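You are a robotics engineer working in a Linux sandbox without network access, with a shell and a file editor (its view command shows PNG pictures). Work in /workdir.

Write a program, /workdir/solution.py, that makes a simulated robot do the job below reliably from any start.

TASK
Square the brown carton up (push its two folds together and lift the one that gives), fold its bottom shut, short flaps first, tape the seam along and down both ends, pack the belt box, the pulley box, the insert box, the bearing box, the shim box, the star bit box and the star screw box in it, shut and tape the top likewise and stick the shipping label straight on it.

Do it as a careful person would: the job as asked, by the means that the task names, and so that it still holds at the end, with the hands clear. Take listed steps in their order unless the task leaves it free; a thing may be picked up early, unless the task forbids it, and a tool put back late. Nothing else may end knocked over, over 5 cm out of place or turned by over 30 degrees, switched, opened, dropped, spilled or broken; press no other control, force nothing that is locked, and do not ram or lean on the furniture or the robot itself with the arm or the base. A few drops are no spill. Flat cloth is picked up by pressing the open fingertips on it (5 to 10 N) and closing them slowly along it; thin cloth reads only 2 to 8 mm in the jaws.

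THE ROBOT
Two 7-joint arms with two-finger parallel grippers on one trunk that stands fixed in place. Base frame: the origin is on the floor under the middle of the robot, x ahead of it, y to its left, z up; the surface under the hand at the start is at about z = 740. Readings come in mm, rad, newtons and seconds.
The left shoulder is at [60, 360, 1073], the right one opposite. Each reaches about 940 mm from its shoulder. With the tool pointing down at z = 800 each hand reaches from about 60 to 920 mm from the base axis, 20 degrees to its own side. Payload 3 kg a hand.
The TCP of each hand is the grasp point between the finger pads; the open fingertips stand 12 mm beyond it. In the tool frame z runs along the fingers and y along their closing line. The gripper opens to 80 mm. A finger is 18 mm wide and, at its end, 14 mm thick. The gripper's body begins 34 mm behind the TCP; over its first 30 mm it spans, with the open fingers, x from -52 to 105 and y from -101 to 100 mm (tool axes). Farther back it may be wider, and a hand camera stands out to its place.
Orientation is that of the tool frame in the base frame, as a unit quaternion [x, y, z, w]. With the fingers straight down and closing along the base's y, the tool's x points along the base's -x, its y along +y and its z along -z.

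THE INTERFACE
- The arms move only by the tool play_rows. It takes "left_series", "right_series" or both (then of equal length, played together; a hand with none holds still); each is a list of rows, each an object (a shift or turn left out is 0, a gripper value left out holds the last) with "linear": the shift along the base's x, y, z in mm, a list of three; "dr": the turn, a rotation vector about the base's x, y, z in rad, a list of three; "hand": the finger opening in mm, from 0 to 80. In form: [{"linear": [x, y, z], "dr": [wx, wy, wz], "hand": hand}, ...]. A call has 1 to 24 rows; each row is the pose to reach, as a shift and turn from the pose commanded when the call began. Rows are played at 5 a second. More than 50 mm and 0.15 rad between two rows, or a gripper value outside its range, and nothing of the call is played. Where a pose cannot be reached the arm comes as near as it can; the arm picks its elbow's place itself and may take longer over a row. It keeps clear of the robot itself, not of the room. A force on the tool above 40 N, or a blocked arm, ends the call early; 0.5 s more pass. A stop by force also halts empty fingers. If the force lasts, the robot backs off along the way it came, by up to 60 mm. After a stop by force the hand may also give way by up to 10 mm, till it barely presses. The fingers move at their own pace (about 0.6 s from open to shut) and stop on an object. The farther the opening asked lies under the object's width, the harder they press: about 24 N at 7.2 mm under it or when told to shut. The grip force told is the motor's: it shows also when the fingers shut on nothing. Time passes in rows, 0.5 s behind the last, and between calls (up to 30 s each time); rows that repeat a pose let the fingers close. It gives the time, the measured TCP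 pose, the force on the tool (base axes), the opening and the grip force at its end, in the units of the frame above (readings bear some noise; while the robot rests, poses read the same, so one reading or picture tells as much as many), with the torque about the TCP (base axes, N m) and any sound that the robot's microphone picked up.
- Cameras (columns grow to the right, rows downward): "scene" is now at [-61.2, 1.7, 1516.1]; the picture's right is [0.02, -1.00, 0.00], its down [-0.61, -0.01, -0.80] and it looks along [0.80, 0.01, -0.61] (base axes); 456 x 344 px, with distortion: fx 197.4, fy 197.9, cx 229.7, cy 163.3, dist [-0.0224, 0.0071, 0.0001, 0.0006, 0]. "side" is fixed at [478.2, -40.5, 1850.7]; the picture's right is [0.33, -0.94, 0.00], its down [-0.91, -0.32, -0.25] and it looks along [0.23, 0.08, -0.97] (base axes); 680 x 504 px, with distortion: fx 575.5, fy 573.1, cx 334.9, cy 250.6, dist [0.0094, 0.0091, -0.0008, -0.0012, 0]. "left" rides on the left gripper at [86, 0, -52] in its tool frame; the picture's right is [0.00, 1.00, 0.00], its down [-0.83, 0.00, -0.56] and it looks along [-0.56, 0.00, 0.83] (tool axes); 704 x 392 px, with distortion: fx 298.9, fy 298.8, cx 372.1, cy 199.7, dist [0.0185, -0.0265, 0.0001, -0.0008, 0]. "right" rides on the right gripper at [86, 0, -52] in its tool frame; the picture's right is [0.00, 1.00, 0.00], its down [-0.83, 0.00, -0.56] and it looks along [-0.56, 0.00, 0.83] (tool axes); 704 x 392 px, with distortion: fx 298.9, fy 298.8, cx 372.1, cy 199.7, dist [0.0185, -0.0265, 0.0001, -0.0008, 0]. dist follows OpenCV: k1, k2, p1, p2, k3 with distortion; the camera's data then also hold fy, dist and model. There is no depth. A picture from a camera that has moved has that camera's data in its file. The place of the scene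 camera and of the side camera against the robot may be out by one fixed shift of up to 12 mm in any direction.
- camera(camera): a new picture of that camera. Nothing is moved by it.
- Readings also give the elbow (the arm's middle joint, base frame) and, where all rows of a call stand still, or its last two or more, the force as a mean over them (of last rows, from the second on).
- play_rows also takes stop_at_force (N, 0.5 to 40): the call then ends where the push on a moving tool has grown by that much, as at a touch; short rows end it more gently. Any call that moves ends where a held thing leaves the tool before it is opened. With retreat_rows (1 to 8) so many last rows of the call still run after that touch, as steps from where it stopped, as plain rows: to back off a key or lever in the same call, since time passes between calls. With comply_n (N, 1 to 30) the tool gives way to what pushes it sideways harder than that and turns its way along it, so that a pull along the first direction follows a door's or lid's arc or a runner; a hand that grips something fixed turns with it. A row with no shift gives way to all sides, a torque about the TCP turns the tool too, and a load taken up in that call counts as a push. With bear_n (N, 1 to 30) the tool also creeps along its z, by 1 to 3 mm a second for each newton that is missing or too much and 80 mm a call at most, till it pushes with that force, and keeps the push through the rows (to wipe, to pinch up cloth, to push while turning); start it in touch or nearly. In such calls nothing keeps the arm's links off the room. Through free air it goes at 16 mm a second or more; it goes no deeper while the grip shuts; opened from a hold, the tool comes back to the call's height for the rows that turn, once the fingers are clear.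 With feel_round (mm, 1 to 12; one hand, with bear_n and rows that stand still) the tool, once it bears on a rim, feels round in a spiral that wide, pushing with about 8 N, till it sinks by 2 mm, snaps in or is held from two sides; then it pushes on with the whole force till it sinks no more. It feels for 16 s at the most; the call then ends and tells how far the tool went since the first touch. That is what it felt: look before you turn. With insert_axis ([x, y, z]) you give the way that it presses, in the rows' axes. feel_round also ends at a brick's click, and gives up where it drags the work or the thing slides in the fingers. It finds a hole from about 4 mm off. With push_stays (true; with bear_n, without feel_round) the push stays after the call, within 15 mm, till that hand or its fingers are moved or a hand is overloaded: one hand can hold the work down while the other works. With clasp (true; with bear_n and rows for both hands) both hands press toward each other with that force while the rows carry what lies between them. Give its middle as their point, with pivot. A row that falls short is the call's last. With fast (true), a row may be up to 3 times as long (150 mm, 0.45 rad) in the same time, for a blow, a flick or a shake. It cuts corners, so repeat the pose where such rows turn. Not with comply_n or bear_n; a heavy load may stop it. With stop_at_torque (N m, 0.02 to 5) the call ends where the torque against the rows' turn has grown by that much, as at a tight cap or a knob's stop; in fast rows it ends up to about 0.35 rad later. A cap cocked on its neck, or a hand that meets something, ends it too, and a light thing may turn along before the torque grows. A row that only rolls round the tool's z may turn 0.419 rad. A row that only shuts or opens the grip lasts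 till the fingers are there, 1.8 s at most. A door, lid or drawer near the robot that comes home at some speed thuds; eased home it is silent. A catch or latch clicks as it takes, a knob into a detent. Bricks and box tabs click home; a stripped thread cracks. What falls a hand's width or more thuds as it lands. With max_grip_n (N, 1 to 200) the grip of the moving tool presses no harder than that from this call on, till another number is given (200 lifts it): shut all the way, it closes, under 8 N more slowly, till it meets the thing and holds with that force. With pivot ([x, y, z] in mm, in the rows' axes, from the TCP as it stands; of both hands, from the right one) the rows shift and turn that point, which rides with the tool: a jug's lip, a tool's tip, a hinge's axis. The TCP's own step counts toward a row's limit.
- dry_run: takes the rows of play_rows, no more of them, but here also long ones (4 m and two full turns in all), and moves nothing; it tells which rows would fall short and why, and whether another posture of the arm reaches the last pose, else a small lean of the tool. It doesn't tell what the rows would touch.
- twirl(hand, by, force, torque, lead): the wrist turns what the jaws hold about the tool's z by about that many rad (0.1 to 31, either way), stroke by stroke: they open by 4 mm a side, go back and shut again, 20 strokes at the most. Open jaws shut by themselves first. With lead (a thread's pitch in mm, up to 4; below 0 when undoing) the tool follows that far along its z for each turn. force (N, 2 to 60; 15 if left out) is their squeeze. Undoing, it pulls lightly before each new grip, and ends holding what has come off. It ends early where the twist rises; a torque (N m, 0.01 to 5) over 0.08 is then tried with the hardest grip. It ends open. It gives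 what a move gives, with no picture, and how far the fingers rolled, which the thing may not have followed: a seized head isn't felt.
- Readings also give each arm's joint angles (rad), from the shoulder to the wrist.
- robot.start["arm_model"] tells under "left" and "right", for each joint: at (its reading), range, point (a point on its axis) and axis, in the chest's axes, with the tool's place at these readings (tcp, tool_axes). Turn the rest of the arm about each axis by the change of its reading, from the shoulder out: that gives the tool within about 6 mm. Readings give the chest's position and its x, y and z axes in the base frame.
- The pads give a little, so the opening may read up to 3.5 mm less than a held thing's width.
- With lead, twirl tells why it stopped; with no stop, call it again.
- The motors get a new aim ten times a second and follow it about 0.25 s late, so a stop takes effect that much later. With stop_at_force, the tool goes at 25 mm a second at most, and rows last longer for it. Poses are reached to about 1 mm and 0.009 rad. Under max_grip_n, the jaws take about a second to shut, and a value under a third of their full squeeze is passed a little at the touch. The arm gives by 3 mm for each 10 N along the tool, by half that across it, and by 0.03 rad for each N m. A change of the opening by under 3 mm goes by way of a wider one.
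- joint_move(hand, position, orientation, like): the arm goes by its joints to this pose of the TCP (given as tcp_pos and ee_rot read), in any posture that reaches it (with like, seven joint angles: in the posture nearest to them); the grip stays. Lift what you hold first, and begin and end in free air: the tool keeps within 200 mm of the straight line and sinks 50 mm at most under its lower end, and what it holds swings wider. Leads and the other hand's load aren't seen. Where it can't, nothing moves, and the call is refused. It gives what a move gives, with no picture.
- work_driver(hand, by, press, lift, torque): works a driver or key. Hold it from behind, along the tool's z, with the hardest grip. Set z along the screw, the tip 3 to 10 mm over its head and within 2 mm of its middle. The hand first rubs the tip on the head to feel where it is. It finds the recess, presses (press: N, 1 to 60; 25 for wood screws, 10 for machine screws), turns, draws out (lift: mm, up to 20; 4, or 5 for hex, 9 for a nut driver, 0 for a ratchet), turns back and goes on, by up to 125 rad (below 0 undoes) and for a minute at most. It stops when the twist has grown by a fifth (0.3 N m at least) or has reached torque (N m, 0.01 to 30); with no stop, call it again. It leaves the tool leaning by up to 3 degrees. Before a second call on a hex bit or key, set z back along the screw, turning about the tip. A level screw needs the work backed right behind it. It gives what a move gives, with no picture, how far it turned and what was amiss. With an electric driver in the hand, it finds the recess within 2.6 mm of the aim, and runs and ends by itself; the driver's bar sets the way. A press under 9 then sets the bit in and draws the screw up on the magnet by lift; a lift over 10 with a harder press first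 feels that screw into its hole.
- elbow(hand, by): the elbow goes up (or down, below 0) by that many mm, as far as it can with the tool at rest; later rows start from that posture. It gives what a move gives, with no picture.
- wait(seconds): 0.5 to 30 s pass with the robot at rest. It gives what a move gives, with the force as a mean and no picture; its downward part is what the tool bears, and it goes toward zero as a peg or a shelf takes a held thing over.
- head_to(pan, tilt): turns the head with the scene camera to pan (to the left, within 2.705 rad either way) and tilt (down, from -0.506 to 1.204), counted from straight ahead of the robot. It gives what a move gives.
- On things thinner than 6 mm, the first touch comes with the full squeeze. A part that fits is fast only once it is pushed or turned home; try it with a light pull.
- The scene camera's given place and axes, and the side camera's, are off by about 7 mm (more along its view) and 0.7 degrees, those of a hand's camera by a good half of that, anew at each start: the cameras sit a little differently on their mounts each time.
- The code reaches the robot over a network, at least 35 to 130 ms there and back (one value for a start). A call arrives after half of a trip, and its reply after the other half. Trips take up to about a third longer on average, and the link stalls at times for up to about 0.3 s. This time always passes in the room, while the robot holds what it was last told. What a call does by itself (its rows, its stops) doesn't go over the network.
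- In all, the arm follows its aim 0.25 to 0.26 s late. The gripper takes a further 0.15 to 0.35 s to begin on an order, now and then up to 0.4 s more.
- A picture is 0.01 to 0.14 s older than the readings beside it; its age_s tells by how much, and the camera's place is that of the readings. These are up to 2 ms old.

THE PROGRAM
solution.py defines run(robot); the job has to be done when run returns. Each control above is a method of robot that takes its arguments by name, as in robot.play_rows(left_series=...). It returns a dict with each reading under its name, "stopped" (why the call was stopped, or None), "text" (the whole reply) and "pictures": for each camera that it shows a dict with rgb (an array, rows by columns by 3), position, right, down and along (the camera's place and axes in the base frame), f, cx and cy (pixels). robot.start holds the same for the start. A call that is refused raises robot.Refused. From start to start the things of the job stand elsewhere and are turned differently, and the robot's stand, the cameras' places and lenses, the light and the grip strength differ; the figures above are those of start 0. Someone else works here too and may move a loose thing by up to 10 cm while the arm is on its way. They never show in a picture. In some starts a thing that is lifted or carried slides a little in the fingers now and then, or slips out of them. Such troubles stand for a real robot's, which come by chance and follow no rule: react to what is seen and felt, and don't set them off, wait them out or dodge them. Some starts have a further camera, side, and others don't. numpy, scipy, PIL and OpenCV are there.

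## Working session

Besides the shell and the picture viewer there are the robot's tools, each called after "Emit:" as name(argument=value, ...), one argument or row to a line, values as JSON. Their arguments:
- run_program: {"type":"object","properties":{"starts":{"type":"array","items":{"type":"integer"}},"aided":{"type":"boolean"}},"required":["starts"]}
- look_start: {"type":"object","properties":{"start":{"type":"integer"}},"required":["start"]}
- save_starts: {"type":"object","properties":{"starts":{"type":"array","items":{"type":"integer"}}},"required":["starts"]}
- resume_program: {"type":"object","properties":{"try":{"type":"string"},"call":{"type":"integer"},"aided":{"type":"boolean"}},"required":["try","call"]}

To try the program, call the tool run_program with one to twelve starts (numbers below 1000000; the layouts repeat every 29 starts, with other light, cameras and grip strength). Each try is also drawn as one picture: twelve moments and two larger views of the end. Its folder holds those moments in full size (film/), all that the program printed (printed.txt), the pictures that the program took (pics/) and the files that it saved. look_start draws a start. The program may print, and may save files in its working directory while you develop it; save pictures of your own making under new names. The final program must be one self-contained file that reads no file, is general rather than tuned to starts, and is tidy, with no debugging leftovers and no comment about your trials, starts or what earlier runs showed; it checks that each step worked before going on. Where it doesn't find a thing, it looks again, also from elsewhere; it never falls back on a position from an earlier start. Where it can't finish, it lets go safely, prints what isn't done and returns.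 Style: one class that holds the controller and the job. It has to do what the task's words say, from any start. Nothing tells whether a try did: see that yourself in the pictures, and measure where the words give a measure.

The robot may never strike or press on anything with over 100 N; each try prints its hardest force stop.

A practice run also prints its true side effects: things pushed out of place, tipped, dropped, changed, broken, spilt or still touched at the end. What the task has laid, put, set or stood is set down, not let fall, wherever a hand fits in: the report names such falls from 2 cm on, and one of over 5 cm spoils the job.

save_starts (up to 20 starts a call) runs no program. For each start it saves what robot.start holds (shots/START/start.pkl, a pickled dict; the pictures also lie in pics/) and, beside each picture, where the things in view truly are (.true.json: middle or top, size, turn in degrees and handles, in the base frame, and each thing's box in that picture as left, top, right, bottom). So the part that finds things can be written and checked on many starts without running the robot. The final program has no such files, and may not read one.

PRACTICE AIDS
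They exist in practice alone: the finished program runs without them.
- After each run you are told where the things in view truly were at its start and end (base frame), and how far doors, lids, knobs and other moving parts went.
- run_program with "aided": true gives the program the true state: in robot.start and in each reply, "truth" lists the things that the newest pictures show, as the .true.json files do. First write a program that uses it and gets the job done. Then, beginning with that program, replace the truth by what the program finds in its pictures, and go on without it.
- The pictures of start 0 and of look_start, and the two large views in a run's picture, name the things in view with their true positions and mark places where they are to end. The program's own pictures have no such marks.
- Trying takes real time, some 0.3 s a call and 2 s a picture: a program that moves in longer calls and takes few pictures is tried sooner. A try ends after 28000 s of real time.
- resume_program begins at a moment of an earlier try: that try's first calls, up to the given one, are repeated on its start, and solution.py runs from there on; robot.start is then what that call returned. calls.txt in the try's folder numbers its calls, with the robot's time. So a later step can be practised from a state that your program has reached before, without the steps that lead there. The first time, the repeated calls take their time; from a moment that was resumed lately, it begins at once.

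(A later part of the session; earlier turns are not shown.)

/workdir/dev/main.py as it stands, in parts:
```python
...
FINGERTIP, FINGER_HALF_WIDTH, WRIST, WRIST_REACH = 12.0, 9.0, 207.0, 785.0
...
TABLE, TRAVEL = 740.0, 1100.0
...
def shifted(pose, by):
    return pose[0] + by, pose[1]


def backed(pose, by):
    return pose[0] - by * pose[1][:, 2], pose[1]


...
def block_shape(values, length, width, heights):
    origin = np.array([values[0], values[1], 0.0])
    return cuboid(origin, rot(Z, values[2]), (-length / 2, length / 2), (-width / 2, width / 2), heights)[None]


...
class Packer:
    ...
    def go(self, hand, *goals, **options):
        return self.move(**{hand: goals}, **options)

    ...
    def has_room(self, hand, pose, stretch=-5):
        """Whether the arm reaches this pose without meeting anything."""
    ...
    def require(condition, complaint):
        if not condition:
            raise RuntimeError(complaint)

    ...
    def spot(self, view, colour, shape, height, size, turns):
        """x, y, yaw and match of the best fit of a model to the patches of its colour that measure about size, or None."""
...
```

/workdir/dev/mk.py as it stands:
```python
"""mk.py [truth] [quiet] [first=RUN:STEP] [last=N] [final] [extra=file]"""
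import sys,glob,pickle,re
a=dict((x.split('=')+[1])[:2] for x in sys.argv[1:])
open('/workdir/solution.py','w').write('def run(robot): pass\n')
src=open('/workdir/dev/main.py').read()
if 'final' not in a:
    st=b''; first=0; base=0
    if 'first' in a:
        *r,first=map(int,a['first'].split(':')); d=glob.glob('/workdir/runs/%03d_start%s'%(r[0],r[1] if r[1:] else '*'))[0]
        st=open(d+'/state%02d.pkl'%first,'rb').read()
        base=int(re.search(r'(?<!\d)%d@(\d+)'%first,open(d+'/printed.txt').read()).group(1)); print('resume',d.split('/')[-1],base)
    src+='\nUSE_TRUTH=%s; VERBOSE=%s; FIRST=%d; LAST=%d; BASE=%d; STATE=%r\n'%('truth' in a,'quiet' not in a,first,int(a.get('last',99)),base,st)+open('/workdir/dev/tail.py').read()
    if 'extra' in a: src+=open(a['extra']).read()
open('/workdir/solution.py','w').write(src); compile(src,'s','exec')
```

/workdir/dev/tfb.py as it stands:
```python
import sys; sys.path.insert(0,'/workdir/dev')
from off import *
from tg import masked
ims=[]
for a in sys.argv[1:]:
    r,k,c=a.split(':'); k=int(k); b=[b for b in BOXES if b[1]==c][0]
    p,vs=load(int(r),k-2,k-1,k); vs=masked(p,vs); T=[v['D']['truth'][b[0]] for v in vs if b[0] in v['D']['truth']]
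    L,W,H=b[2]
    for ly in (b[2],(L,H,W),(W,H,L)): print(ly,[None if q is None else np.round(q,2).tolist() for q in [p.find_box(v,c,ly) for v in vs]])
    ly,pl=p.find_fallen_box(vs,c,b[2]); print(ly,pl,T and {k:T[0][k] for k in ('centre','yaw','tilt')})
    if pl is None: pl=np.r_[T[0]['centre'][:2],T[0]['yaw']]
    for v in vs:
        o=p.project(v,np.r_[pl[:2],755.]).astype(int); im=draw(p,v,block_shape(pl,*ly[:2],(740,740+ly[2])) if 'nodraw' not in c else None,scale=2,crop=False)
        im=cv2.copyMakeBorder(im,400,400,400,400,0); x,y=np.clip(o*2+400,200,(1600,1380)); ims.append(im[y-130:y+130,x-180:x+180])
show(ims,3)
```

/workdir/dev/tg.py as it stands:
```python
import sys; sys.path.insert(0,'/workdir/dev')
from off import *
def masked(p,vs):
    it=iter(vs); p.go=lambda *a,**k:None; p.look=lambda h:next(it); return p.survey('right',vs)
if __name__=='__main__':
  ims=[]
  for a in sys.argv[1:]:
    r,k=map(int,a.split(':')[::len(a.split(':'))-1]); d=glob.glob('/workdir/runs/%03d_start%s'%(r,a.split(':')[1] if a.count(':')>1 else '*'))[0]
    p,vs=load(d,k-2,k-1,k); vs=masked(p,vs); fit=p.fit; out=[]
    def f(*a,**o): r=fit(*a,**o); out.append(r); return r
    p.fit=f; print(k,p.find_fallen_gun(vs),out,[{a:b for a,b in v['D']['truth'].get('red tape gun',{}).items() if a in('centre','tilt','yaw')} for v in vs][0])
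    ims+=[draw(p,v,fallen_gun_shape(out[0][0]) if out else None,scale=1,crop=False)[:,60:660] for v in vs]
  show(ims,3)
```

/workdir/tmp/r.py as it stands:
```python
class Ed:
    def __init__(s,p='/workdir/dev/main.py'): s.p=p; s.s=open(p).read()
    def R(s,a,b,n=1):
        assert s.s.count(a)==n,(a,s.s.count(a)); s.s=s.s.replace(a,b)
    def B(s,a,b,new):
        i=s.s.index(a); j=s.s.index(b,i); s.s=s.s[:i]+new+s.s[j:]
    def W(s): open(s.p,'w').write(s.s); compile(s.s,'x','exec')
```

View /workdir/tmp/m.png

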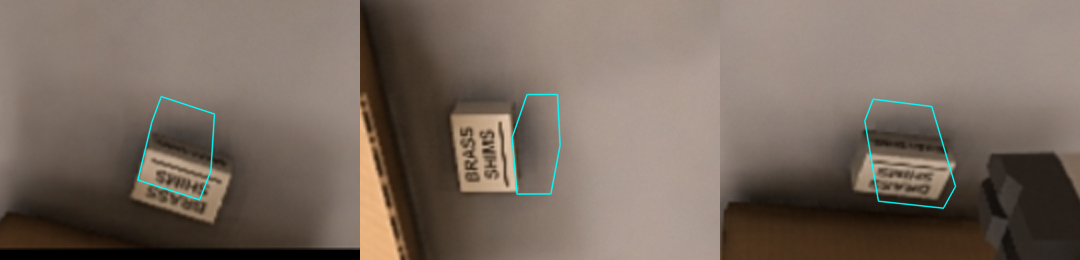

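```bash
cd /workdir; cat > tmp/e.py <<'E'
from r import Ed
e=Ed()
e.R('''        heights = (top,) if colour == "white" else (TABLE, top)
        return self.spot(view, colour, lambda values: block_shape(values, *size[:2], heights), np.mean(heights), size[:2], (0, 45, 90))
''','''        heights, gains = ((top,), (1, 1.25, 1.55) if self.attempt else (1,)) if colour == "white" else ((TABLE, top), (1,))
        places = [self.spot({**view, "hsv": view["hsv"] * np.float32((1, 1, gain))}, colour,
                            lambda values: block_shape(values, *size[:2], heights), np.mean(heights), size[:2], (0, 45, 90))
                  for gain in gains]
        return max((place for place in places if place is not None), key=lambda place: place[3], default=None)
''')
e.B('        poses = ((tip - FINGERTIP','        touched = self.go(hand, shifted(pose, -1.5','''        poses = ((tip - FINGERTIP * axes[:, 2], axes) for axes in leans)
        pose = next((pose for pose in poses if all(self.has_room(hand, shifted(pose, by))
                                                   for by in (0, way, 130 * Z - 120 * pose[1][:, 2]))), None)
        self.require(pose, "what fell lies out of reach")
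        self.go(hand, (*shifted(backed(pose, 120), 130 * Z), 0), backed(pose, 120), backed(pose, 50))
''')
e.R('''        lying = max(fits, key=lambda each: sum(place[3] for place in fits[each]))
        return lying, max(fits[lying], key=lambda place: place[3], default=None)
''','''        backing = [(sum(other[3] for other in places if np.linalg.norm(other[:2] - place[:2]) < 9), lying, place)
                   for lying, places in fits.items() for place in places]
        support, lying, place = max(backing, key=lambda each: each[0], default=(0, size, None))
        return lying, place if support > 0.85 else None
''')
e.W()
E
PYTHONPATH=tmp python3 tmp/e.py; python3 dev/tfb.py 105:122:white 105:114:white 105:46:black 105:66:green| grep centre; python3 dev/mk.py quiet
```

```text
(58, 38, 20) [703.4 129.1 161.    0.9] {'centre': [705.0, 126.0, 750.0], 'yaw': 161.0, 'tilt': 0}
(58, 38, 20) [722.7 196.6 163.8   1. ] {'centre': [725.0, 196.0, 750.0], 'yaw': 163.0, 'tilt': 0}
(80, 44, 28) [714.  182.2  71.    0.8] {'centre': [716.0, 180.0, 754.0], 'yaw': 71.0, 'tilt': 0}
(54, 54, 30) [713.9 171.7  72.9   1. ] {'centre': [716.0, 171.0, 755.0], 'yaw': -107.0, 'tilt': 0}
```

Emit:
run_program(
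  starts=[87,88,89,90,91,8,9,10,11,12],
)

```text
start 87: the program ran to its end; ended at 1050 s after 550 calls; force stops 0; side effects: none; picture: runs/106_start87/film.png
truly, at the start (base frame, mm): brown carton middle [679.0, 139.0, 742.0], turned -76.0 degrees; belt box middle [710.0, 320.0, 754.0], turned -92.0 degrees; brown carton inside top [635.0, 128.0, 823.0], turned -76.0 degrees; pulley box middle [809.0, 323.0, 755.0], turned -88.0 degrees; insert box middle [632.0, 320.0, 751.0], turned -75.0 degrees; bearing box middle [608.0, 424.0, 754.0], turned -93.0 degrees; shim box middle [876.0, 266.0, 750.0], turned -94.0 degrees; star bit box middle [792.0, 470.0, 750.0], turned -62.0 degrees; star screw box middle [713.0, 413.0, 751.0], turned -67.0 degrees; shipping label middle [810.0, -419.0, 815.0], turned -85.0 degrees; brown carton back bottom flap middle [629.0, -38.0, 751.0], turned to 0.0 degrees (shut 90.0, open 0.0); brown carton back wall middle [718.0, -16.0, 751.0], turned to 178.0 degrees (shut 90.0, open 0.0); brown carton front bottom flap middle [590.0, 117.0, 742.0], turned to 0.0 degrees (shut 90.0, open 0.0); brown carton left bottom flap middle [586.0, 147.0, 748.0], turned to 0.0 degrees (shut 90.0, open 0.0); brown carton back top flap middle [806.0, 7.0, 751.0], turned to 0.0 degrees (shut 90.0, open 0.0); brown carton left wall middle [671.0, 169.0, 748.0], turned to 2.0 degrees (shut 90.0, open 0.0)
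truly, at the end (base frame, mm): brown carton middle [653.0, -91.0, 792.0], turned 169.0 degrees; belt box middle [662.0, -39.0, 757.0], turned 79.0 degrees; pulley box middle [677.0, 34.0, 758.0], turned -100.0 degrees; insert box middle [659.0, -46.0, 782.0], turned 79.0 degrees; bearing box middle [675.0, 30.0, 787.0], turned -101.0 degrees; shim box middle [662.0, -46.0, 803.0], turned 169.0 degrees; star bit box middle [673.0, 27.0, 811.0], turned -99.0 degrees; star screw box middle [661.0, -47.0, 824.0], turned 79.0 degrees; shipping label middle [615.0, -39.0, 845.0], turned -102.0 degrees; brown carton front top flap middle [661.0, -51.0, 843.0], turned to 90.1 degrees (shut 90.0, open 0.0); brown carton back top flap middle [675.0, 30.0, 843.0], turned to 89.8 degrees (shut 90.0, open 0.0); brown carton right top flap middle [598.0, 3.0, 839.0], turned to 89.8 degrees (shut 90.0, open 0.0); brown carton left top flap middle [738.0, -25.0, 839.0], turned to 89.8 degrees (shut 90.0, open 0.0); brown carton back wall middle [683.0, 70.0, 792.0], turned to 90.5 degrees (shut 90.0, open 0.0); brown carton right wall middle [558.0, 11.0, 792.0], turned to 89.5 degrees (shut 90.0, open 0.0); brown carton left wall middle [778.0, -32.0, 792.0], turned to 89.5 degrees (shut 90.0, open 0.0)
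truly, parts that move: brown carton back bottom flap turns from 90 (shut) to 0 (open) degrees: 0 at the start, -41.3 to 90.3 on the way, 90 at the end; brown carton back wall turns from 90 (shut) to 0 (open) degrees: 178 at the start, 45 to 178 on the way, 90.5 at the end; brown carton front bottom flap turns from 90 (shut) to 0 (open) degrees: 0 at the start, -42.8 to 90.3 on the way, 90 at the end; brown carton left bottom flap turns from 90 (shut) to 0 (open) degrees: 0 at the start, -6.7 to 95.8 on the way, 89.7 at the end; brown carton back top flap turns from 90 (shut) to 0 (open) degrees: 0 at the start, -88.9 to 90.3 on the way, 89.8 at the end; brown carton left wall turns from 90 (shut) to 0 (open) degrees: 2 at the start, 2 to 135 on the way, 89.5 at the end; brown carton left top flap turns from 90 (shut) to 0 (open) degrees: 0 at the start, -37.4 to 95.9 on the way, 89.8 at the end; brown carton front top flap turns from 90 (shut) to 0 (open) degrees: 0 at the start, -89.6 to 90.3 on the way, 90.1 at the end
0@0 1@53 2@74 3@100 4@118 5@197 6@221 7@248 8@266 9@283 10@301 11@318 12@339 13@356 14@374 15@390 16@410 17@490 The carton is packed, taped and labelled.
100@550

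start 88: the program ran to its end; ended at 928 s after 466 calls; force stops 0; side effects: none; picture: runs/106_start88/film.png
truly, at the start (base frame, mm): brown carton middle [668.0, 97.0, 742.0], turned -91.0 degrees; belt box middle [726.0, 313.0, 754.0], turned -77.0 degrees; brown carton inside top [623.0, 98.0, 823.0], turned -91.0 degrees; pulley box middle [816.0, 326.0, 755.0], turned -87.0 degrees; insert box middle [619.0, 280.0, 751.0], turned -105.0 degrees; bearing box middle [601.0, 445.0, 754.0], turned -100.0 degrees; shim box middle [912.0, 330.0, 750.0], turned -75.0 degrees; star bit box middle [831.0, 425.0, 750.0], turned -91.0 degrees; star screw box middle [720.0, 464.0, 751.0], turned -80.0 degrees; shipping label middle [852.0, -417.0, 815.0], turned -106.0 degrees; brown carton back wall middle [666.0, -63.0, 751.0], turned to 178.0 degrees (shut 90.0, open 0.0); brown carton back top flap middle [758.0, -63.0, 751.0], turned to 0.0 degrees (shut 90.0, open 0.0); brown carton back bottom flap middle [575.0, -62.0, 751.0], turned to 0.0 degrees (shut 90.0, open 0.0); brown carton left wall middle [668.0, 127.0, 748.0], turned to 2.0 degrees (shut 90.0, open 0.0); brown carton front top flap middle [759.0, 96.0, 742.0], turned to 0.0 degrees (shut 90.0, open 0.0); brown carton front bottom flap middle [576.0, 98.0, 742.0], turned to 0.0 degrees (shut 90.0, open 0.0)
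truly, at the end (base frame, mm): brown carton middle [638.0, -87.0, 793.0], turned 168.0 degrees; belt box middle [645.0, -36.0, 758.0], turned 78.0 degrees; brown carton inside top [656.0, -7.0, 748.0], turned 168.0 degrees; pulley box middle [661.0, 38.0, 758.0], turned -13.0 degrees; insert box middle [646.0, -40.0, 783.0], turned 77.0 degrees; bearing box middle [660.0, 35.0, 787.0], turned -103.0 degrees; shim box middle [643.0, -49.0, 804.0], turned 167.0 degrees; star bit box middle [660.0, 30.0, 811.0], turned -103.0 degrees; star screw box middle [647.0, -39.0, 824.0], turned 77.0 degrees; shipping label middle [852.0, -417.0, 815.0], turned -106.0 degrees; brown carton front top flap middle [631.0, -118.0, 868.0], turned to -51.6 degrees (shut 90.0, open 0.0); brown carton back top flap middle [679.0, 105.0, 868.0], turned to -51.3 degrees (shut 90.0, open 0.0); brown carton right top flap middle [550.0, 17.0, 880.0], turned to 5.3 degrees (shut 90.0, open 0.0); red tape gun middle [745.0, -237.0, 769.0], turned 2.0 degrees; brown carton back wall middle [672.0, 74.0, 792.0], turned to 90.5 degrees (shut 90.0, open 0.0); brown carton left top flap middle [749.0, -27.0, 877.0], turned to 23.0 degrees (shut 90.0, open 0.0)
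truly, parts that move: brown carton back wall turns from 90 (shut) to 0 (open) degrees: 178 at the start, 45 to 178 on the way, 90.5 at the end; brown carton back top flap turns from 90 (shut) to 0 (open) degrees: 0 at the start, -88.6 to 1.8 on the way, -51.3 at the end; brown carton back bottom flap turns from 90 (shut) to 0 (open) degrees: 0 at the start, -43.1 to 90.3 on the way, 90 at the end; brown carton left wall turns from 90 (shut) to 0 (open) degrees: 2 at the start, 2 to 135 on the way, 89.5 at the end; brown carton front top flap turns from 90 (shut) to 0 (open) degrees: 0 at the start, -89 to 1 on the way, -51.6 at the end; brown carton front bottom flap turns from 90 (shut) to 0 (open) degrees: 0 at the start, -43.7 to 90.3 on the way, 90 at the end; brown carton left bottom flap turns from 90 (shut) to 0 (open) degrees: 0 at the start, -6.7 to 96.8 on the way, 89.7 at the end; brown carton left top flap turns from 90 (shut) to 0 (open) degrees: 0 at the start, -34.9 to 44.5 on the way, 23 at the end
0@0 1@53 2@74 3@100 4@118 5@195 6@219 7@246   #258 pack:1283 ['stopped in row 12 (left hand): the held thing left the tool; the commanded pose is now the measured one']
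FAIL packing the belt box RuntimeError('stopped in row 12 (left hand): the held thing left the tool; the commanded pose is now the measured one') [('<lambda>', 1407), ('pack', 1283), ('go', 281), ('move', 253)] #258
again 7@263    box v46 (80, 44, 28) [703.9 308.3 130.    0.8] 0 #278
8@294 9@314 10@332 11@352 12@377 13@394 14@412   #419 fold_short_flaps:845 ['left hand out of reach, approached as far as the arm can: row 18 (row 18: the arm would meet the other arm; short by 9.0 mm and 0.017 rad)']
FAIL the top's short flaps RuntimeError('the left hand did not reach its pose') [('shut_short_flaps', 883), ('fold_short_flaps', 845), ('both', 290), ('move', 253)] #419
again 14@425   #432 fold_short_flaps:845 ['left hand out of reach, approached as far as the arm can: row 9 (row 9: the arm would meet the other arm; short by 6.0 mm and 0.0 rad)']
FAIL the top's short flaps RuntimeError('the left hand did not reach its pose') [('shut_short_flaps', 883), ('fold_short_flaps', 845), ('both', 290), ('move', 253)] #432
  #436 withdraw:1389 ['left hand out of reach, approached as far as the arm can: row 3 (row 3: the arm would meet the other arm; short by 3.0 mm and 0.0 rad)']
again 14@438   #445 fold_short_flaps:845 ['left hand out of reach, approached as far as the arm can: row 9 (row 9: the arm would meet the other arm; short by 5.0 mm and 0.0 rad)']
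FAIL the top's short flaps RuntimeError('the left hand did not reach its pose') [('shut_short_flaps', 883), ('fold_short_flaps', 845), ('both', 290), ('move', 253)] #445
again 14@451   #458 fold_short_flaps:845 ['left hand out of reach, approached as far as the arm can: row 9 (row 9: the arm would meet the other arm; short by 4.0 mm and 0.0 rad)']
FAIL the top's short flaps RuntimeError('the left hand did not reach its pose') [('shut_short_flaps', 883), ('fold_short_flaps', 845), ('both', 290), ('move', 253)] #458
  #462 withdraw:1389 ['left hand out of reach, approached as far as the arm can: row 2 (row 2: the arm would meet the other arm; short by 4.0 mm and 0.0 rad)']
Stopped: the left hand did not reach its pose. Not done: the top's short flaps, the top's long flaps, the top's tape, putting the tape gun back, the label.
100@466

start 89: the program ran to its end; ended at 770 s after 398 calls; force stops 0; side effects: pk belt on the floor; picture: runs/106_start89/film.png
truly, at the start (base frame, mm): brown carton middle [670.0, 127.0, 742.0], turned -70.0 degrees; belt box middle [698.0, 315.0, 754.0], turned -72.0 degrees; brown carton inside top [628.0, 112.0, 823.0], turned -70.0 degrees; pulley box middle [810.0, 304.0, 755.0], turned -91.0 degrees; insert box middle [621.0, 295.0, 751.0], turned -93.0 degrees; bearing box middle [638.0, 415.0, 754.0], turned -118.0 degrees; shim box middle [900.0, 284.0, 750.0], turned -105.0 degrees; star bit box middle [835.0, 425.0, 750.0], turned -76.0 degrees; star screw box middle [724.0, 465.0, 751.0], turned -68.0 degrees; shipping label middle [885.0, -400.0, 815.0], turned -92.0 degrees; brown carton back bottom flap middle [639.0, -55.0, 751.0], turned to 0.0 degrees (shut 90.0, open 0.0); brown carton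 back wall middle [725.0, -23.0, 751.0], turned to 178.0 degrees (shut 90.0, open 0.0); red tape gun middle [744.0, -241.0, 769.0], turned 2.0 degrees; brown carton back top flap middle [810.0, 8.0, 751.0], turned to 0.0 degrees (shut 90.0, open 0.0); brown carton left wall middle [660.0, 155.0, 748.0], turned to 2.0 degrees (shut 90.0, open 0.0); brown carton front bottom flap middle [584.0, 96.0, 742.0], turned to 0.0 degrees (shut 90.0, open 0.0)
truly, at the end (base frame, mm): brown carton middle [270.0, -43.0, 140.0], turned -75.0 degrees; belt box middle [314.0, -63.0, 14.0], turned -12.0 degrees; brown carton inside top [355.0, -23.0, 173.0], turned -75.0 degrees; pulley box middle [815.0, 309.0, 755.0], turned -92.0 degrees; insert box middle [621.0, 295.0, 751.0], turned -93.0 degrees; bearing box middle [638.0, 415.0, 754.0], turned -118.0 degrees; shim box middle [900.0, 284.0, 750.0], turned -105.0 degrees; star bit box middle [835.0, 425.0, 750.0], turned -76.0 degrees; star screw box middle [724.0, 465.0, 751.0], turned -68.0 degrees; shipping label middle [885.0, -400.0, 815.0], turned -92.0 degrees; red tape gun middle [744.0, -241.0, 769.0], turned 2.0 degrees
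truly, parts that move: brown carton back bottom flap turns from 90 (shut) to 0 (open) degrees: 0 at the start, -43.2 to 90.3 on the way, 89.9 at the end; brown carton back wall turns from 90 (shut) to 0 (open) degrees: 178 at the start, 90 to 178 on the way, 90 at the end; brown carton back top flap turns from 90 (shut) to 0 (open) degrees: 0 at the start, -87.6 to 1.5 on the way, -50.4 at the end; brown carton left wall turns from 90 (shut) to 0 (open) degrees: 2 at the start, 2 to 135 on the way, 90 at the end; brown carton front bottom flap turns from 90 (shut) to 0 (open) degrees: 0 at the start, -43.5 to 90.3 on the way, 89.9 at the end; brown carton left bottom flap turns from 90 (shut) to 0 (open) degrees: 0 at the start, -6.4 to 96.6 on the way, 89.7 at the end; brown carton left top flap turns from 90 (shut) to 0 (open) degrees: 0 at the start, -36.3 to 0 on the way, -10.9 at the end; brown carton front top flap turns from 90 (shut) to 0 (open) degrees: 0 at the start, -89.1 to 1 on the way, -51.8 at the end
0@0 1@53 2@74 3@100 4@118 5@199 6@223 7@250 8@281   #296 pack:1298 ['left hand out of reach, approached as far as the arm can: row 8 (row 8: the arm is stretched; short by 2.0 mm and 0.122 rad)']
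  #297 pack:1287 ['left hand out of reach, approached as far as the arm can: row 1 (row 1: the arm is stretched; short by 4.0 mm and 0.122 rad)']
FAIL packing the pulley box RuntimeError('the left hand did not reach its pose') [('<lambda>', 1407), ('pack', 1287), ('go', 281), ('move', 253)] #297
again 8@303 FAIL packing the pulley box RuntimeError('the pulley box found nothing to stand on') [('<lambda>', 1407), ('pack', 1288)] #323
again 8@330   #350 reach:285 ['the left forearm leant on something, up to 4 N']
FAIL packing the pulley box RuntimeError('the carton has no room for the pulley box') [('<lambda>', 1407)] #359
  #361 put_back:365 ['the left forearm leant on something, up to 45 N']
  #362 put_back:366 ['the left forearm leant on something, up to 7 N']
  #363 put_back:369 ['the left forearm leant on something, up to 6 N']
again 8@365   #387 pack:1283 ['heard: thud, thud']
FAIL packing the pulley box RuntimeError('the pulley box found nothing to stand on') [('<lambda>', 1407), ('pack', 1288)] #391
Stopped: the pulley box found nothing to stand on. Not done: packing the pulley box, packing the insert box, packing the bearing box, packing the shim box, packing the star bit box, packing the star screw box, the top's short flaps, the top's long flaps, the top's tape, putting the tape gun back, the label.
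100@398

start 90: the program ran to its end; ended at 1041 s after 556 calls; force stops 0; side effects: none; picture: runs/106_start90/film.png
truly, at the start (base frame, mm): brown carton middle [653.0, 141.0, 742.0], turned -78.0 degrees; belt box middle [735.0, 332.0, 754.0], turned -92.0 degrees; brown carton inside top [610.0, 132.0, 823.0], turned -78.0 degrees; pulley box middle [810.0, 327.0, 755.0], turned -100.0 degrees; insert box middle [637.0, 314.0, 751.0], turned -99.0 degrees; bearing box middle [648.0, 459.0, 754.0], turned -97.0 degrees; shim box middle [885.0, 427.0, 750.0], turned -105.0 degrees; star bit box middle [804.0, 414.0, 750.0], turned -122.0 degrees; star screw box middle [737.0, 419.0, 751.0], turned -96.0 degrees; shipping label middle [757.0, -399.0, 815.0], turned -118.0 degrees; brown carton back bottom flap middle [596.0, -34.0, 751.0], turned to 0.0 degrees (shut 90.0, open 0.0); brown carton back wall middle [686.0, -15.0, 751.0], turned to 178.0 degrees (shut 90.0, open 0.0); red tape gun middle [744.0, -241.0, 769.0], turned 2.0 degrees; brown carton back top flap middle [775.0, 3.0, 751.0], turned to 0.0 degrees (shut 90.0, open 0.0); brown carton front bottom flap middle [564.0, 123.0, 742.0], turned to 0.0 degrees (shut 90.0, open 0.0); brown carton left bottom flap middle [561.0, 153.0, 748.0], turned to 0.0 degrees (shut 90.0, open 0.0)
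truly, at the end (base frame, mm): brown carton middle [646.0, -85.0, 792.0], turned 170.0 degrees; belt box middle [648.0, -34.0, 757.0], turned 80.0 degrees; brown carton inside top [660.0, -5.0, 748.0], turned 170.0 degrees; pulley box middle [664.0, 37.0, 758.0], turned -100.0 degrees; insert box middle [651.0, -42.0, 782.0], turned 80.0 degrees; bearing box middle [664.0, 36.0, 787.0], turned -100.0 degrees; shim box middle [653.0, -41.0, 803.0], turned 80.0 degrees; star bit box middle [664.0, 30.0, 811.0], turned -100.0 degrees; star screw box middle [650.0, -41.0, 824.0], turned 80.0 degrees; shipping label middle [607.0, -35.0, 845.0], turned -100.0 degrees; brown carton back top flap middle [666.0, 36.0, 843.0], turned to 89.9 degrees (shut 90.0, open 0.0); brown carton front top flap middle [653.0, -45.0, 843.0], turned to 90.0 degrees (shut 90.0, open 0.0); brown carton right top flap middle [590.0, 8.0, 839.0], turned to 89.8 degrees (shut 90.0, open 0.0); brown carton back wall middle [673.0, 76.0, 792.0], turned to 90.5 degrees (shut 90.0, open 0.0); brown carton left top flap middle [730.0, -17.0, 839.0], turned to 89.7 degrees (shut 90.0, open 0.0); red tape gun middle [709.0, -241.0, 769.0], turned 2.0 degrees
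truly, parts that move: brown carton back bottom flap turns from 90 (shut) to 0 (open) degrees: 0 at the start, -41.4 to 90.3 on the way, 90 at the end; brown carton back wall turns from 90 (shut) to 0 (open) degrees: 178 at the start, 90.3 to 178 on the way, 90.5 at the end; brown carton back top flap turns from 90 (shut) to 0 (open) degrees: 0 at the start, -90.2 to 90.3 on the way, 89.9 at the end; brown carton front bottom flap turns from 90 (shut) to 0 (open) degrees: 0 at the start, -43 to 90.3 on the way, 90 at the end; brown carton left bottom flap turns from 90 (shut) to 0 (open) degrees: 0 at the start, -6.4 to 94.7 on the way, 89.7 at the end; brown carton left wall turns from 90 (shut) to 0 (open) degrees: 2 at the start, 2 to 135 on the way, 89.5 at the end; brown carton left top flap turns from 90 (shut) to 0 (open) degrees: 0 at the start, -39.6 to 95.6 on the way, 89.7 at the end; brown carton front top flap turns from 90 (shut) to 0 (open) degrees: 0 at the start, -89.2 to 90.3 on the way, 90 at the end
0@0 1@53 2@74 3@100 4@118 5@209 6@233 7@260 8@278 9@295 10@313 11@330 12@348 13@365 14@383 15@399 16@419 17@498 The carton is packed, taped and labelled.
100@556

start 91: the program ran to its end; ended at 856 s after 447 calls; force stops 0; side effects: none; picture: runs/106_start91/film.png
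truly, at the start (base frame, mm): brown carton middle [711.0, 90.0, 742.0], turned -84.0 degrees; belt box middle [681.0, 300.0, 754.0], turned -77.0 degrees; brown carton inside top [667.0, 86.0, 823.0], turned -84.0 degrees; pulley box middle [803.0, 265.0, 755.0], turned -97.0 degrees; insert box middle [587.0, 284.0, 751.0], turned -77.0 degrees; bearing box middle [647.0, 447.0, 754.0], turned -102.0 degrees; shim box middle [878.0, 337.0, 750.0], turned -116.0 degrees; star bit box middle [851.0, 443.0, 750.0], turned -126.0 degrees; star screw box middle [714.0, 464.0, 751.0], turned -103.0 degrees; shipping label middle [724.0, -432.0, 815.0], turned -100.0 degrees; brown carton back bottom flap middle [636.0, -78.0, 751.0], turned to 0.0 degrees (shut 90.0, open 0.0); brown carton right bottom flap middle [643.0, -108.0, 745.0], turned to -0.0 degrees (shut 90.0, open 0.0); brown carton front bottom flap middle [620.0, 81.0, 742.0], turned to 0.0 degrees (shut 90.0, open 0.0); brown carton left bottom flap middle [621.0, 111.0, 748.0], turned to 0.0 degrees (shut 90.0, open 0.0); brown carton back wall middle [727.0, -69.0, 751.0], turned to 178.0 degrees (shut 90.0, open 0.0); brown carton left wall middle [708.0, 120.0, 748.0], turned to 2.0 degrees (shut 90.0, open 0.0)
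truly, at the end (base frame, mm): brown carton middle [642.0, -91.0, 793.0], turned 165.0 degrees; belt box middle [655.0, -41.0, 758.0], turned 75.0 degrees; brown carton inside top [663.0, -12.0, 748.0], turned 165.0 degrees; pulley box middle [674.0, 29.0, 758.0], turned -106.0 degrees; insert box middle [654.0, -42.0, 783.0], turned 75.0 degrees; bearing box middle [674.0, 28.0, 787.0], turned 165.0 degrees; shim box middle [656.0, -49.0, 804.0], turned 76.0 degrees; star bit box middle [671.0, 22.0, 811.0], turned -105.0 degrees; star screw box middle [654.0, -47.0, 825.0], turned 75.0 degrees; shipping label middle [724.0, -432.0, 815.0], turned -100.0 degrees; brown carton front top flap middle [634.0, -122.0, 869.0], turned to -51.0 degrees (shut 90.0, open 0.0); brown carton back top flap middle [690.0, 98.0, 868.0], turned to -51.6 degrees (shut 90.0, open 0.0); brown carton right top flap middle [558.0, 16.0, 880.0], turned to 6.0 degrees (shut 90.0, open 0.0); label feeder middle [750.0, -436.0, 777.0], turned -100.0 degrees; red tape gun middle [743.0, -240.0, 769.0], turned 2.0 degrees; brown carton left top flap middle [757.0, -37.0, 878.0], turned to 19.3 degrees (shut 90.0, open 0.0)
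truly, parts that move: brown carton back bottom flap turns from 90 (shut) to 0 (open) degrees: 0 at the start, -43 to 90.3 on the way, 89.9 at the end; brown carton right bottom flap turns from 90 (shut) to 0 (open) degrees: -0 at the start, -6.5 to 95.5 on the way, 89.7 at the end; brown carton front bottom flap turns from 90 (shut) to 0 (open) degrees: 0 at the start, -42.8 to 90.3 on the way, 90 at the end; brown carton left bottom flap turns from 90 (shut) to 0 (open) degrees: 0 at the start, -7.2 to 95.5 on the way, 89.7 at the end; brown carton back wall turns from 90 (shut) to 0 (open) degrees: 178 at the start, 89.5 to 178 on the way, 90.7 at the end; brown carton left wall turns from 90 (shut) to 0 (open) degrees: 2 at the start, 2 to 135 on the way, 89.3 at the end; brown carton left top flap turns from 90 (shut) to 0 (open) degrees: 0 at the start, -37.3 to 39.9 on the way, 19.3 at the end; brown carton right wall turns from 90 (shut) to 0 (open) degrees: 2 at the start, 2 to 135 on the way, 89.3 at the end
0@0 1@53 2@74 3@100 4@118 5@199 6@223 7@250 8@268 9@285 10@303 FAIL packing the bearing box RuntimeError('the fingers did not pass round the bearing box') [('<lambda>', 1407), ('pack', 1280), ('take_box', 1256)] #314
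again 10@318 11@340 12@358 13@375 14@393   #400 fold_short_flaps:845 ['left hand out of reach, approached as far as the arm can: row 20 (row 20: the arm would meet the other arm; short by 7.0 mm and 0.017 rad)']
FAIL the top's short flaps RuntimeError('the left hand did not reach its pose') [('shut_short_flaps', 883), ('fold_short_flaps', 845), ('both', 290), ('move', 253)] #400
  #404 withdraw:1389 ['left hand out of reach, approached as far as the arm can: row 3 (row 3: the arm would meet the other arm; short by 4.0 mm and 0.0 rad)']
  #405 withdraw:1388 ['right hand out of reach, approached as far as the arm can: row 3 (row 3: the arm is stretched; short by 9.0 mm and 0.0 rad)']
again 14@408   #415 fold_short_flaps:845 ['left hand out of reach, approached as far as the arm can: row 9 (row 9: the arm would meet the other arm; short by 6.0 mm and 0.0 rad)']
FAIL the top's short flaps RuntimeError('the left hand did not reach its pose') [('shut_short_flaps', 883), ('fold_short_flaps', 845), ('both', 290), ('move', 253)] #415
again 14@421   #428 fold_short_flaps:845 ['left hand out of reach, approached as far as the arm can: row 9 (row 9: the arm would meet the other arm; short by 5.0 mm and 0.0 rad)']
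FAIL the top's short flaps RuntimeError('the left hand did not reach its pose') [('shut_short_flaps', 883), ('fold_short_flaps', 845), ('both', 290), ('move', 253)] #428
again 14@434   #441 fold_short_flaps:845 ['left hand out of reach, approached as far as the arm can: row 10 (row 10: the arm would meet the other arm; short by 5.0 mm and 0.017 rad)']
FAIL the top's short flaps RuntimeError('the left hand did not reach its pose') [('shut_short_flaps', 883), ('fold_short_flaps', 845), ('both', 290), ('move', 253)] #441
  #445 withdraw:1389 ['left hand out of reach, approached as far as the arm can: row 3 (row 3: the arm would meet the other arm; short by 12.0 mm and 0.0 rad)']
Stopped: the left hand did not reach its pose. Not done: the top's short flaps, the top's long flaps, the top's tape, putting the tape gun back, the label.
100@447

start 8: the program ran to its end; ended at 1033 s after 552 calls; force stops 0; side effects: none; picture: runs/106_start8/film.png
truly, at the start (base frame, mm): brown carton middle [725.0, 130.0, 742.0], turned -90.0 degrees; belt box middle [710.0, 320.0, 754.0], turned -92.0 degrees; brown carton inside top [680.0, 130.0, 823.0], turned -90.0 degrees; pulley box middle [800.0, 310.0, 755.0], turned -86.0 degrees; insert box middle [625.0, 315.0, 751.0], turned -87.0 degrees; bearing box middle [640.0, 415.0, 754.0], turned -95.0 degrees; shim box middle [885.0, 340.0, 750.0], turned -88.0 degrees; star bit box middle [805.0, 415.0, 750.0], turned -94.0 degrees; star screw box middle [725.0, 420.0, 751.0], turned -84.0 degrees; shipping label middle [845.0, -380.0, 815.0], turned -90.0 degrees; brown carton back bottom flap middle [634.0, -30.0, 751.0], turned to 0.0 degrees (shut 90.0, open 0.0); brown carton right bottom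 flap middle [638.0, -60.0, 745.0], turned to -0.0 degrees (shut 90.0, open 0.0); brown carton back wall middle [725.0, -30.0, 751.0], turned to 178.0 degrees (shut 90.0, open 0.0); brown carton front bottom flap middle [634.0, 130.0, 742.0], turned to 0.0 degrees (shut 90.0, open 0.0); brown carton left bottom flap middle [638.0, 160.0, 748.0], turned to 0.0 degrees (shut 90.0, open 0.0); red tape gun middle [744.0, -241.0, 769.0], turned 2.0 degrees
truly, at the end (base frame, mm): brown carton middle [648.0, -90.0, 792.0], turned 167.0 degrees; belt box middle [658.0, -43.0, 757.0], turned 77.0 degrees; brown carton inside top [666.0, -10.0, 748.0], turned 167.0 degrees; pulley box middle [673.0, 32.0, 758.0], turned -102.0 degrees; insert box middle [656.0, -44.0, 782.0], turned 77.0 degrees; bearing box middle [672.0, 29.0, 787.0], turned -102.0 degrees; shim box middle [655.0, -46.0, 803.0], turned 167.0 degrees; star bit box middle [672.0, 23.0, 811.0], turned -102.0 degrees; star screw box middle [657.0, -43.0, 824.0], turned 77.0 degrees; shipping label middle [610.0, -37.0, 845.0], turned -103.0 degrees; brown carton back top flap middle [673.0, 31.0, 843.0], turned to 89.8 degrees (shut 90.0, open 0.0); brown carton front top flap middle [657.0, -50.0, 843.0], turned to 90.0 degrees (shut 90.0, open 0.0); brown carton back wall middle [681.0, 70.0, 792.0], turned to 90.8 degrees (shut 90.0, open 0.0); brown carton right top flap middle [595.0, 6.0, 839.0], turned to 89.7 degrees (shut 90.0, open 0.0); brown carton left top flap middle [734.0, -26.0, 839.0], turned to 89.7 degrees (shut 90.0, open 0.0); brown carton left wall middle [774.0, -34.0, 792.0], turned to 89.2 degrees (shut 90.0, open 0.0)
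truly, parts that move: brown carton back bottom flap turns from 90 (shut) to 0 (open) degrees: 0 at the start, -39.9 to 90.3 on the way, 90 at the end; brown carton right bottom flap turns from 90 (shut) to 0 (open) degrees: -0 at the start, -6.3 to 95.1 on the way, 89.7 at the end; brown carton back wall turns from 90 (shut) to 0 (open) degrees: 178 at the start, 90.2 to 178 on the way, 90.8 at the end; brown carton front bottom flap turns from 90 (shut) to 0 (open) degrees: 0 at the start, -44.4 to 90.3 on the way, 90 at the end; brown carton left bottom flap turns from 90 (shut) to 0 (open) degrees: 0 at the start, -6.7 to 95.1 on the way, 89.7 at the end; brown carton left wall turns from 90 (shut) to 0 (open) degrees: 2 at the start, 2 to 135 on the way, 89.2 at the end; brown carton left top flap turns from 90 (shut) to 0 (open) degrees: 0 at the start, -36 to 96.8 on the way, 89.7 at the end; brown carton right wall turns from 90 (shut) to 0 (open) degrees: 2 at the start, 2 to 135 on the way, 89.2 at the end
0@0 1@53 2@74 3@100 4@118 5@201 6@225 7@252 8@270 9@287 10@305 11@322 12@343 13@360 14@378 15@394 16@414 17@494 The carton is packed, taped and labelled.
100@552

start 9: the program ran to its end; ended at 1021 s after 540 calls; force stops 0; side effects: none; picture: runs/106_start9/film.png
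truly, at the start (base frame, mm): brown carton middle [725.0, 130.0, 742.0], turned -90.0 degrees; belt box middle [710.0, 320.0, 754.0], turned -92.0 degrees; brown carton inside top [680.0, 130.0, 823.0], turned -90.0 degrees; pulley box middle [800.0, 310.0, 755.0], turned -86.0 degrees; insert box middle [625.0, 315.0, 751.0], turned -87.0 degrees; bearing box middle [640.0, 415.0, 754.0], turned -95.0 degrees; shim box middle [885.0, 340.0, 750.0], turned -88.0 degrees; star bit box middle [805.0, 415.0, 750.0], turned -94.0 degrees; star screw box middle [725.0, 420.0, 751.0], turned -84.0 degrees; shipping label middle [845.0, -380.0, 815.0], turned -90.0 degrees; brown carton back bottom flap middle [634.0, -30.0, 751.0], turned to 0.0 degrees (shut 90.0, open 0.0); brown carton left bottom flap middle [638.0, 160.0, 748.0], turned to 0.0 degrees (shut 90.0, open 0.0); brown carton front bottom flap middle [634.0, 130.0, 742.0], turned to 0.0 degrees (shut 90.0, open 0.0); brown carton back wall middle [725.0, -30.0, 751.0], turned to 178.0 degrees (shut 90.0, open 0.0); brown carton left wall middle [725.0, 160.0, 748.0], turned to 2.0 degrees (shut 90.0, open 0.0); brown carton left top flap middle [812.0, 160.0, 748.0], turned to 0.0 degrees (shut 90.0, open 0.0)
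truly, at the end (base frame, mm): brown carton middle [653.0, -89.0, 792.0], turned 168.0 degrees; belt box middle [660.0, -36.0, 757.0], turned 79.0 degrees; brown carton inside top [669.0, -9.0, 748.0], turned 168.0 degrees; pulley box middle [674.0, 33.0, 758.0], turned -101.0 degrees; insert box middle [659.0, -43.0, 782.0], turned 78.0 degrees; bearing box middle [674.0, 30.0, 787.0], turned -101.0 degrees; shim box middle [658.0, -45.0, 803.0], turned 169.0 degrees; star bit box middle [672.0, 27.0, 811.0], turned -101.0 degrees; star screw box middle [659.0, -43.0, 824.0], turned 79.0 degrees; shipping label middle [616.0, -38.0, 845.0], turned -102.0 degrees; brown carton back top flap middle [671.0, 32.0, 843.0], turned to 89.9 degrees (shut 90.0, open 0.0); brown carton front top flap middle [661.0, -50.0, 843.0], turned to 90.1 degrees (shut 90.0, open 0.0); brown carton right top flap middle [596.0, 7.0, 839.0], turned to 89.8 degrees (shut 90.0, open 0.0); brown carton back wall middle [679.0, 72.0, 792.0], turned to 92.4 degrees (shut 90.0, open 0.0); brown carton left top flap middle [735.0, -24.0, 839.0], turned to 89.8 degrees (shut 90.0, open 0.0); brown carton left wall middle [775.0, -31.0, 792.0], turned to 87.6 degrees (shut 90.0, open 0.0)
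truly, parts that move: brown carton back bottom flap turns from 90 (shut) to 0 (open) degrees: 0 at the start, -42.1 to 90.3 on the way, 90 at the end; brown carton left bottom flap turns from 90 (shut) to 0 (open) degrees: 0 at the start, -6.3 to 95.8 on the way, 89.7 at the end; brown carton front bottom flap turns from 90 (shut) to 0 (open) degrees: 0 at the start, -43.6 to 90.3 on the way, 90 at the end; brown carton back wall turns from 90 (shut) to 0 (open) degrees: 178 at the start, 45 to 178 on the way, 92.4 at the end; brown carton left wall turns from 90 (shut) to 0 (open) degrees: 2 at the start, 2 to 135 on the way, 87.6 at the end; brown carton left top flap turns from 90 (shut) to 0 (open) degrees: 0 at the start, -37.2 to 95.8 on the way, 89.8 at the end; brown carton right wall turns from 90 (shut) to 0 (open) degrees: 2 at the start, 2 to 135 on the way, 87.6 at the end; brown carton front top flap turns from 90 (shut) to 0 (open) degrees: 0 at the start, -88.7 to 90.3 on the way, 90.1 at the end
0@0 1@53 2@74 3@100 4@118 5@197 6@221 7@248 8@266 9@283 10@301 11@318 12@336 13@353 14@371 15@387 16@407 17@482 The carton is packed, taped and labelled.
100@540

start 10: the program ran to its end; ended at 1044 s after 545 calls; force stops 0; side effects: none; picture: runs/106_start10/film.png
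truly, at the start (base frame, mm): belt box middle [710.0, 320.0, 754.0], turned -92.0 degrees; brown carton inside top [680.0, 130.0, 823.0], turned -90.0 degrees; pulley box middle [800.0, 310.0, 755.0], turned -86.0 degrees; insert box middle [625.0, 315.0, 751.0], turned -87.0 degrees; bearing box middle [640.0, 415.0, 754.0], turned -95.0 degrees; shim box middle [885.0, 340.0, 750.0], turned -88.0 degrees; star bit box middle [805.0, 415.0, 750.0], turned -94.0 degrees; star screw box middle [725.0, 420.0, 751.0], turned -84.0 degrees; shipping label middle [845.0, -380.0, 815.0], turned -90.0 degrees; brown carton back bottom flap middle [634.0, -30.0, 751.0], turned to 0.0 degrees (shut 90.0, open 0.0); brown carton right bottom flap middle [638.0, -60.0, 745.0], turned to -0.0 degrees (shut 90.0, open 0.0); brown carton back wall middle [725.0, -30.0, 751.0], turned to 178.0 degrees (shut 90.0, open 0.0); red tape gun middle [744.0, -241.0, 769.0], turned 2.0 degrees; brown carton front bottom flap middle [634.0, 130.0, 742.0], turned to 0.0 degrees (shut 90.0, open 0.0); brown carton back top flap middle [816.0, -30.0, 751.0], turned to 0.0 degrees (shut 90.0, open 0.0); brown carton left bottom flap middle [638.0, 160.0, 748.0], turned to 0.0 degrees (shut 90.0, open 0.0)
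truly, at the end (base frame, mm): brown carton middle [710.0, 0.0, 793.0], turned -158.0 degrees; belt box middle [685.0, 42.0, 758.0], turned 111.0 degrees; brown carton inside top [680.0, 76.0, 748.0], turned -158.0 degrees; pulley box middle [659.0, 114.0, 758.0], turned -68.0 degrees; insert box middle [689.0, 38.0, 783.0], turned 111.0 degrees; bearing box middle [652.0, 123.0, 787.0], turned 21.0 degrees; shim box middle [678.0, 53.0, 803.0], turned -158.0 degrees; star bit box middle [614.0, 72.0, 775.0], turned 1.0 degrees; star screw box middle [690.0, 39.0, 825.0], turned -158.0 degrees; shipping label middle [845.0, -380.0, 815.0], turned -90.0 degrees; brown carton back top flap middle [633.0, 182.0, 866.0], turned to -55.7 degrees (shut 90.0, open 0.0); brown carton back wall middle [646.0, 150.0, 792.0], turned to 91.6 degrees (shut 90.0, open 0.0); brown carton left top flap middle [794.0, 122.0, 878.0], turned to -19.2 degrees (shut 90.0, open 0.0); brown carton right top flap middle [542.0, 20.0, 860.0], turned to -58.6 degrees (shut 90.0, open 0.0); red tape gun middle [746.0, -241.0, 769.0], turned 2.0 degrees; brown carton front top flap middle [722.0, -30.0, 869.0], turned to -51.3 degrees (shut 90.0, open 0.0)
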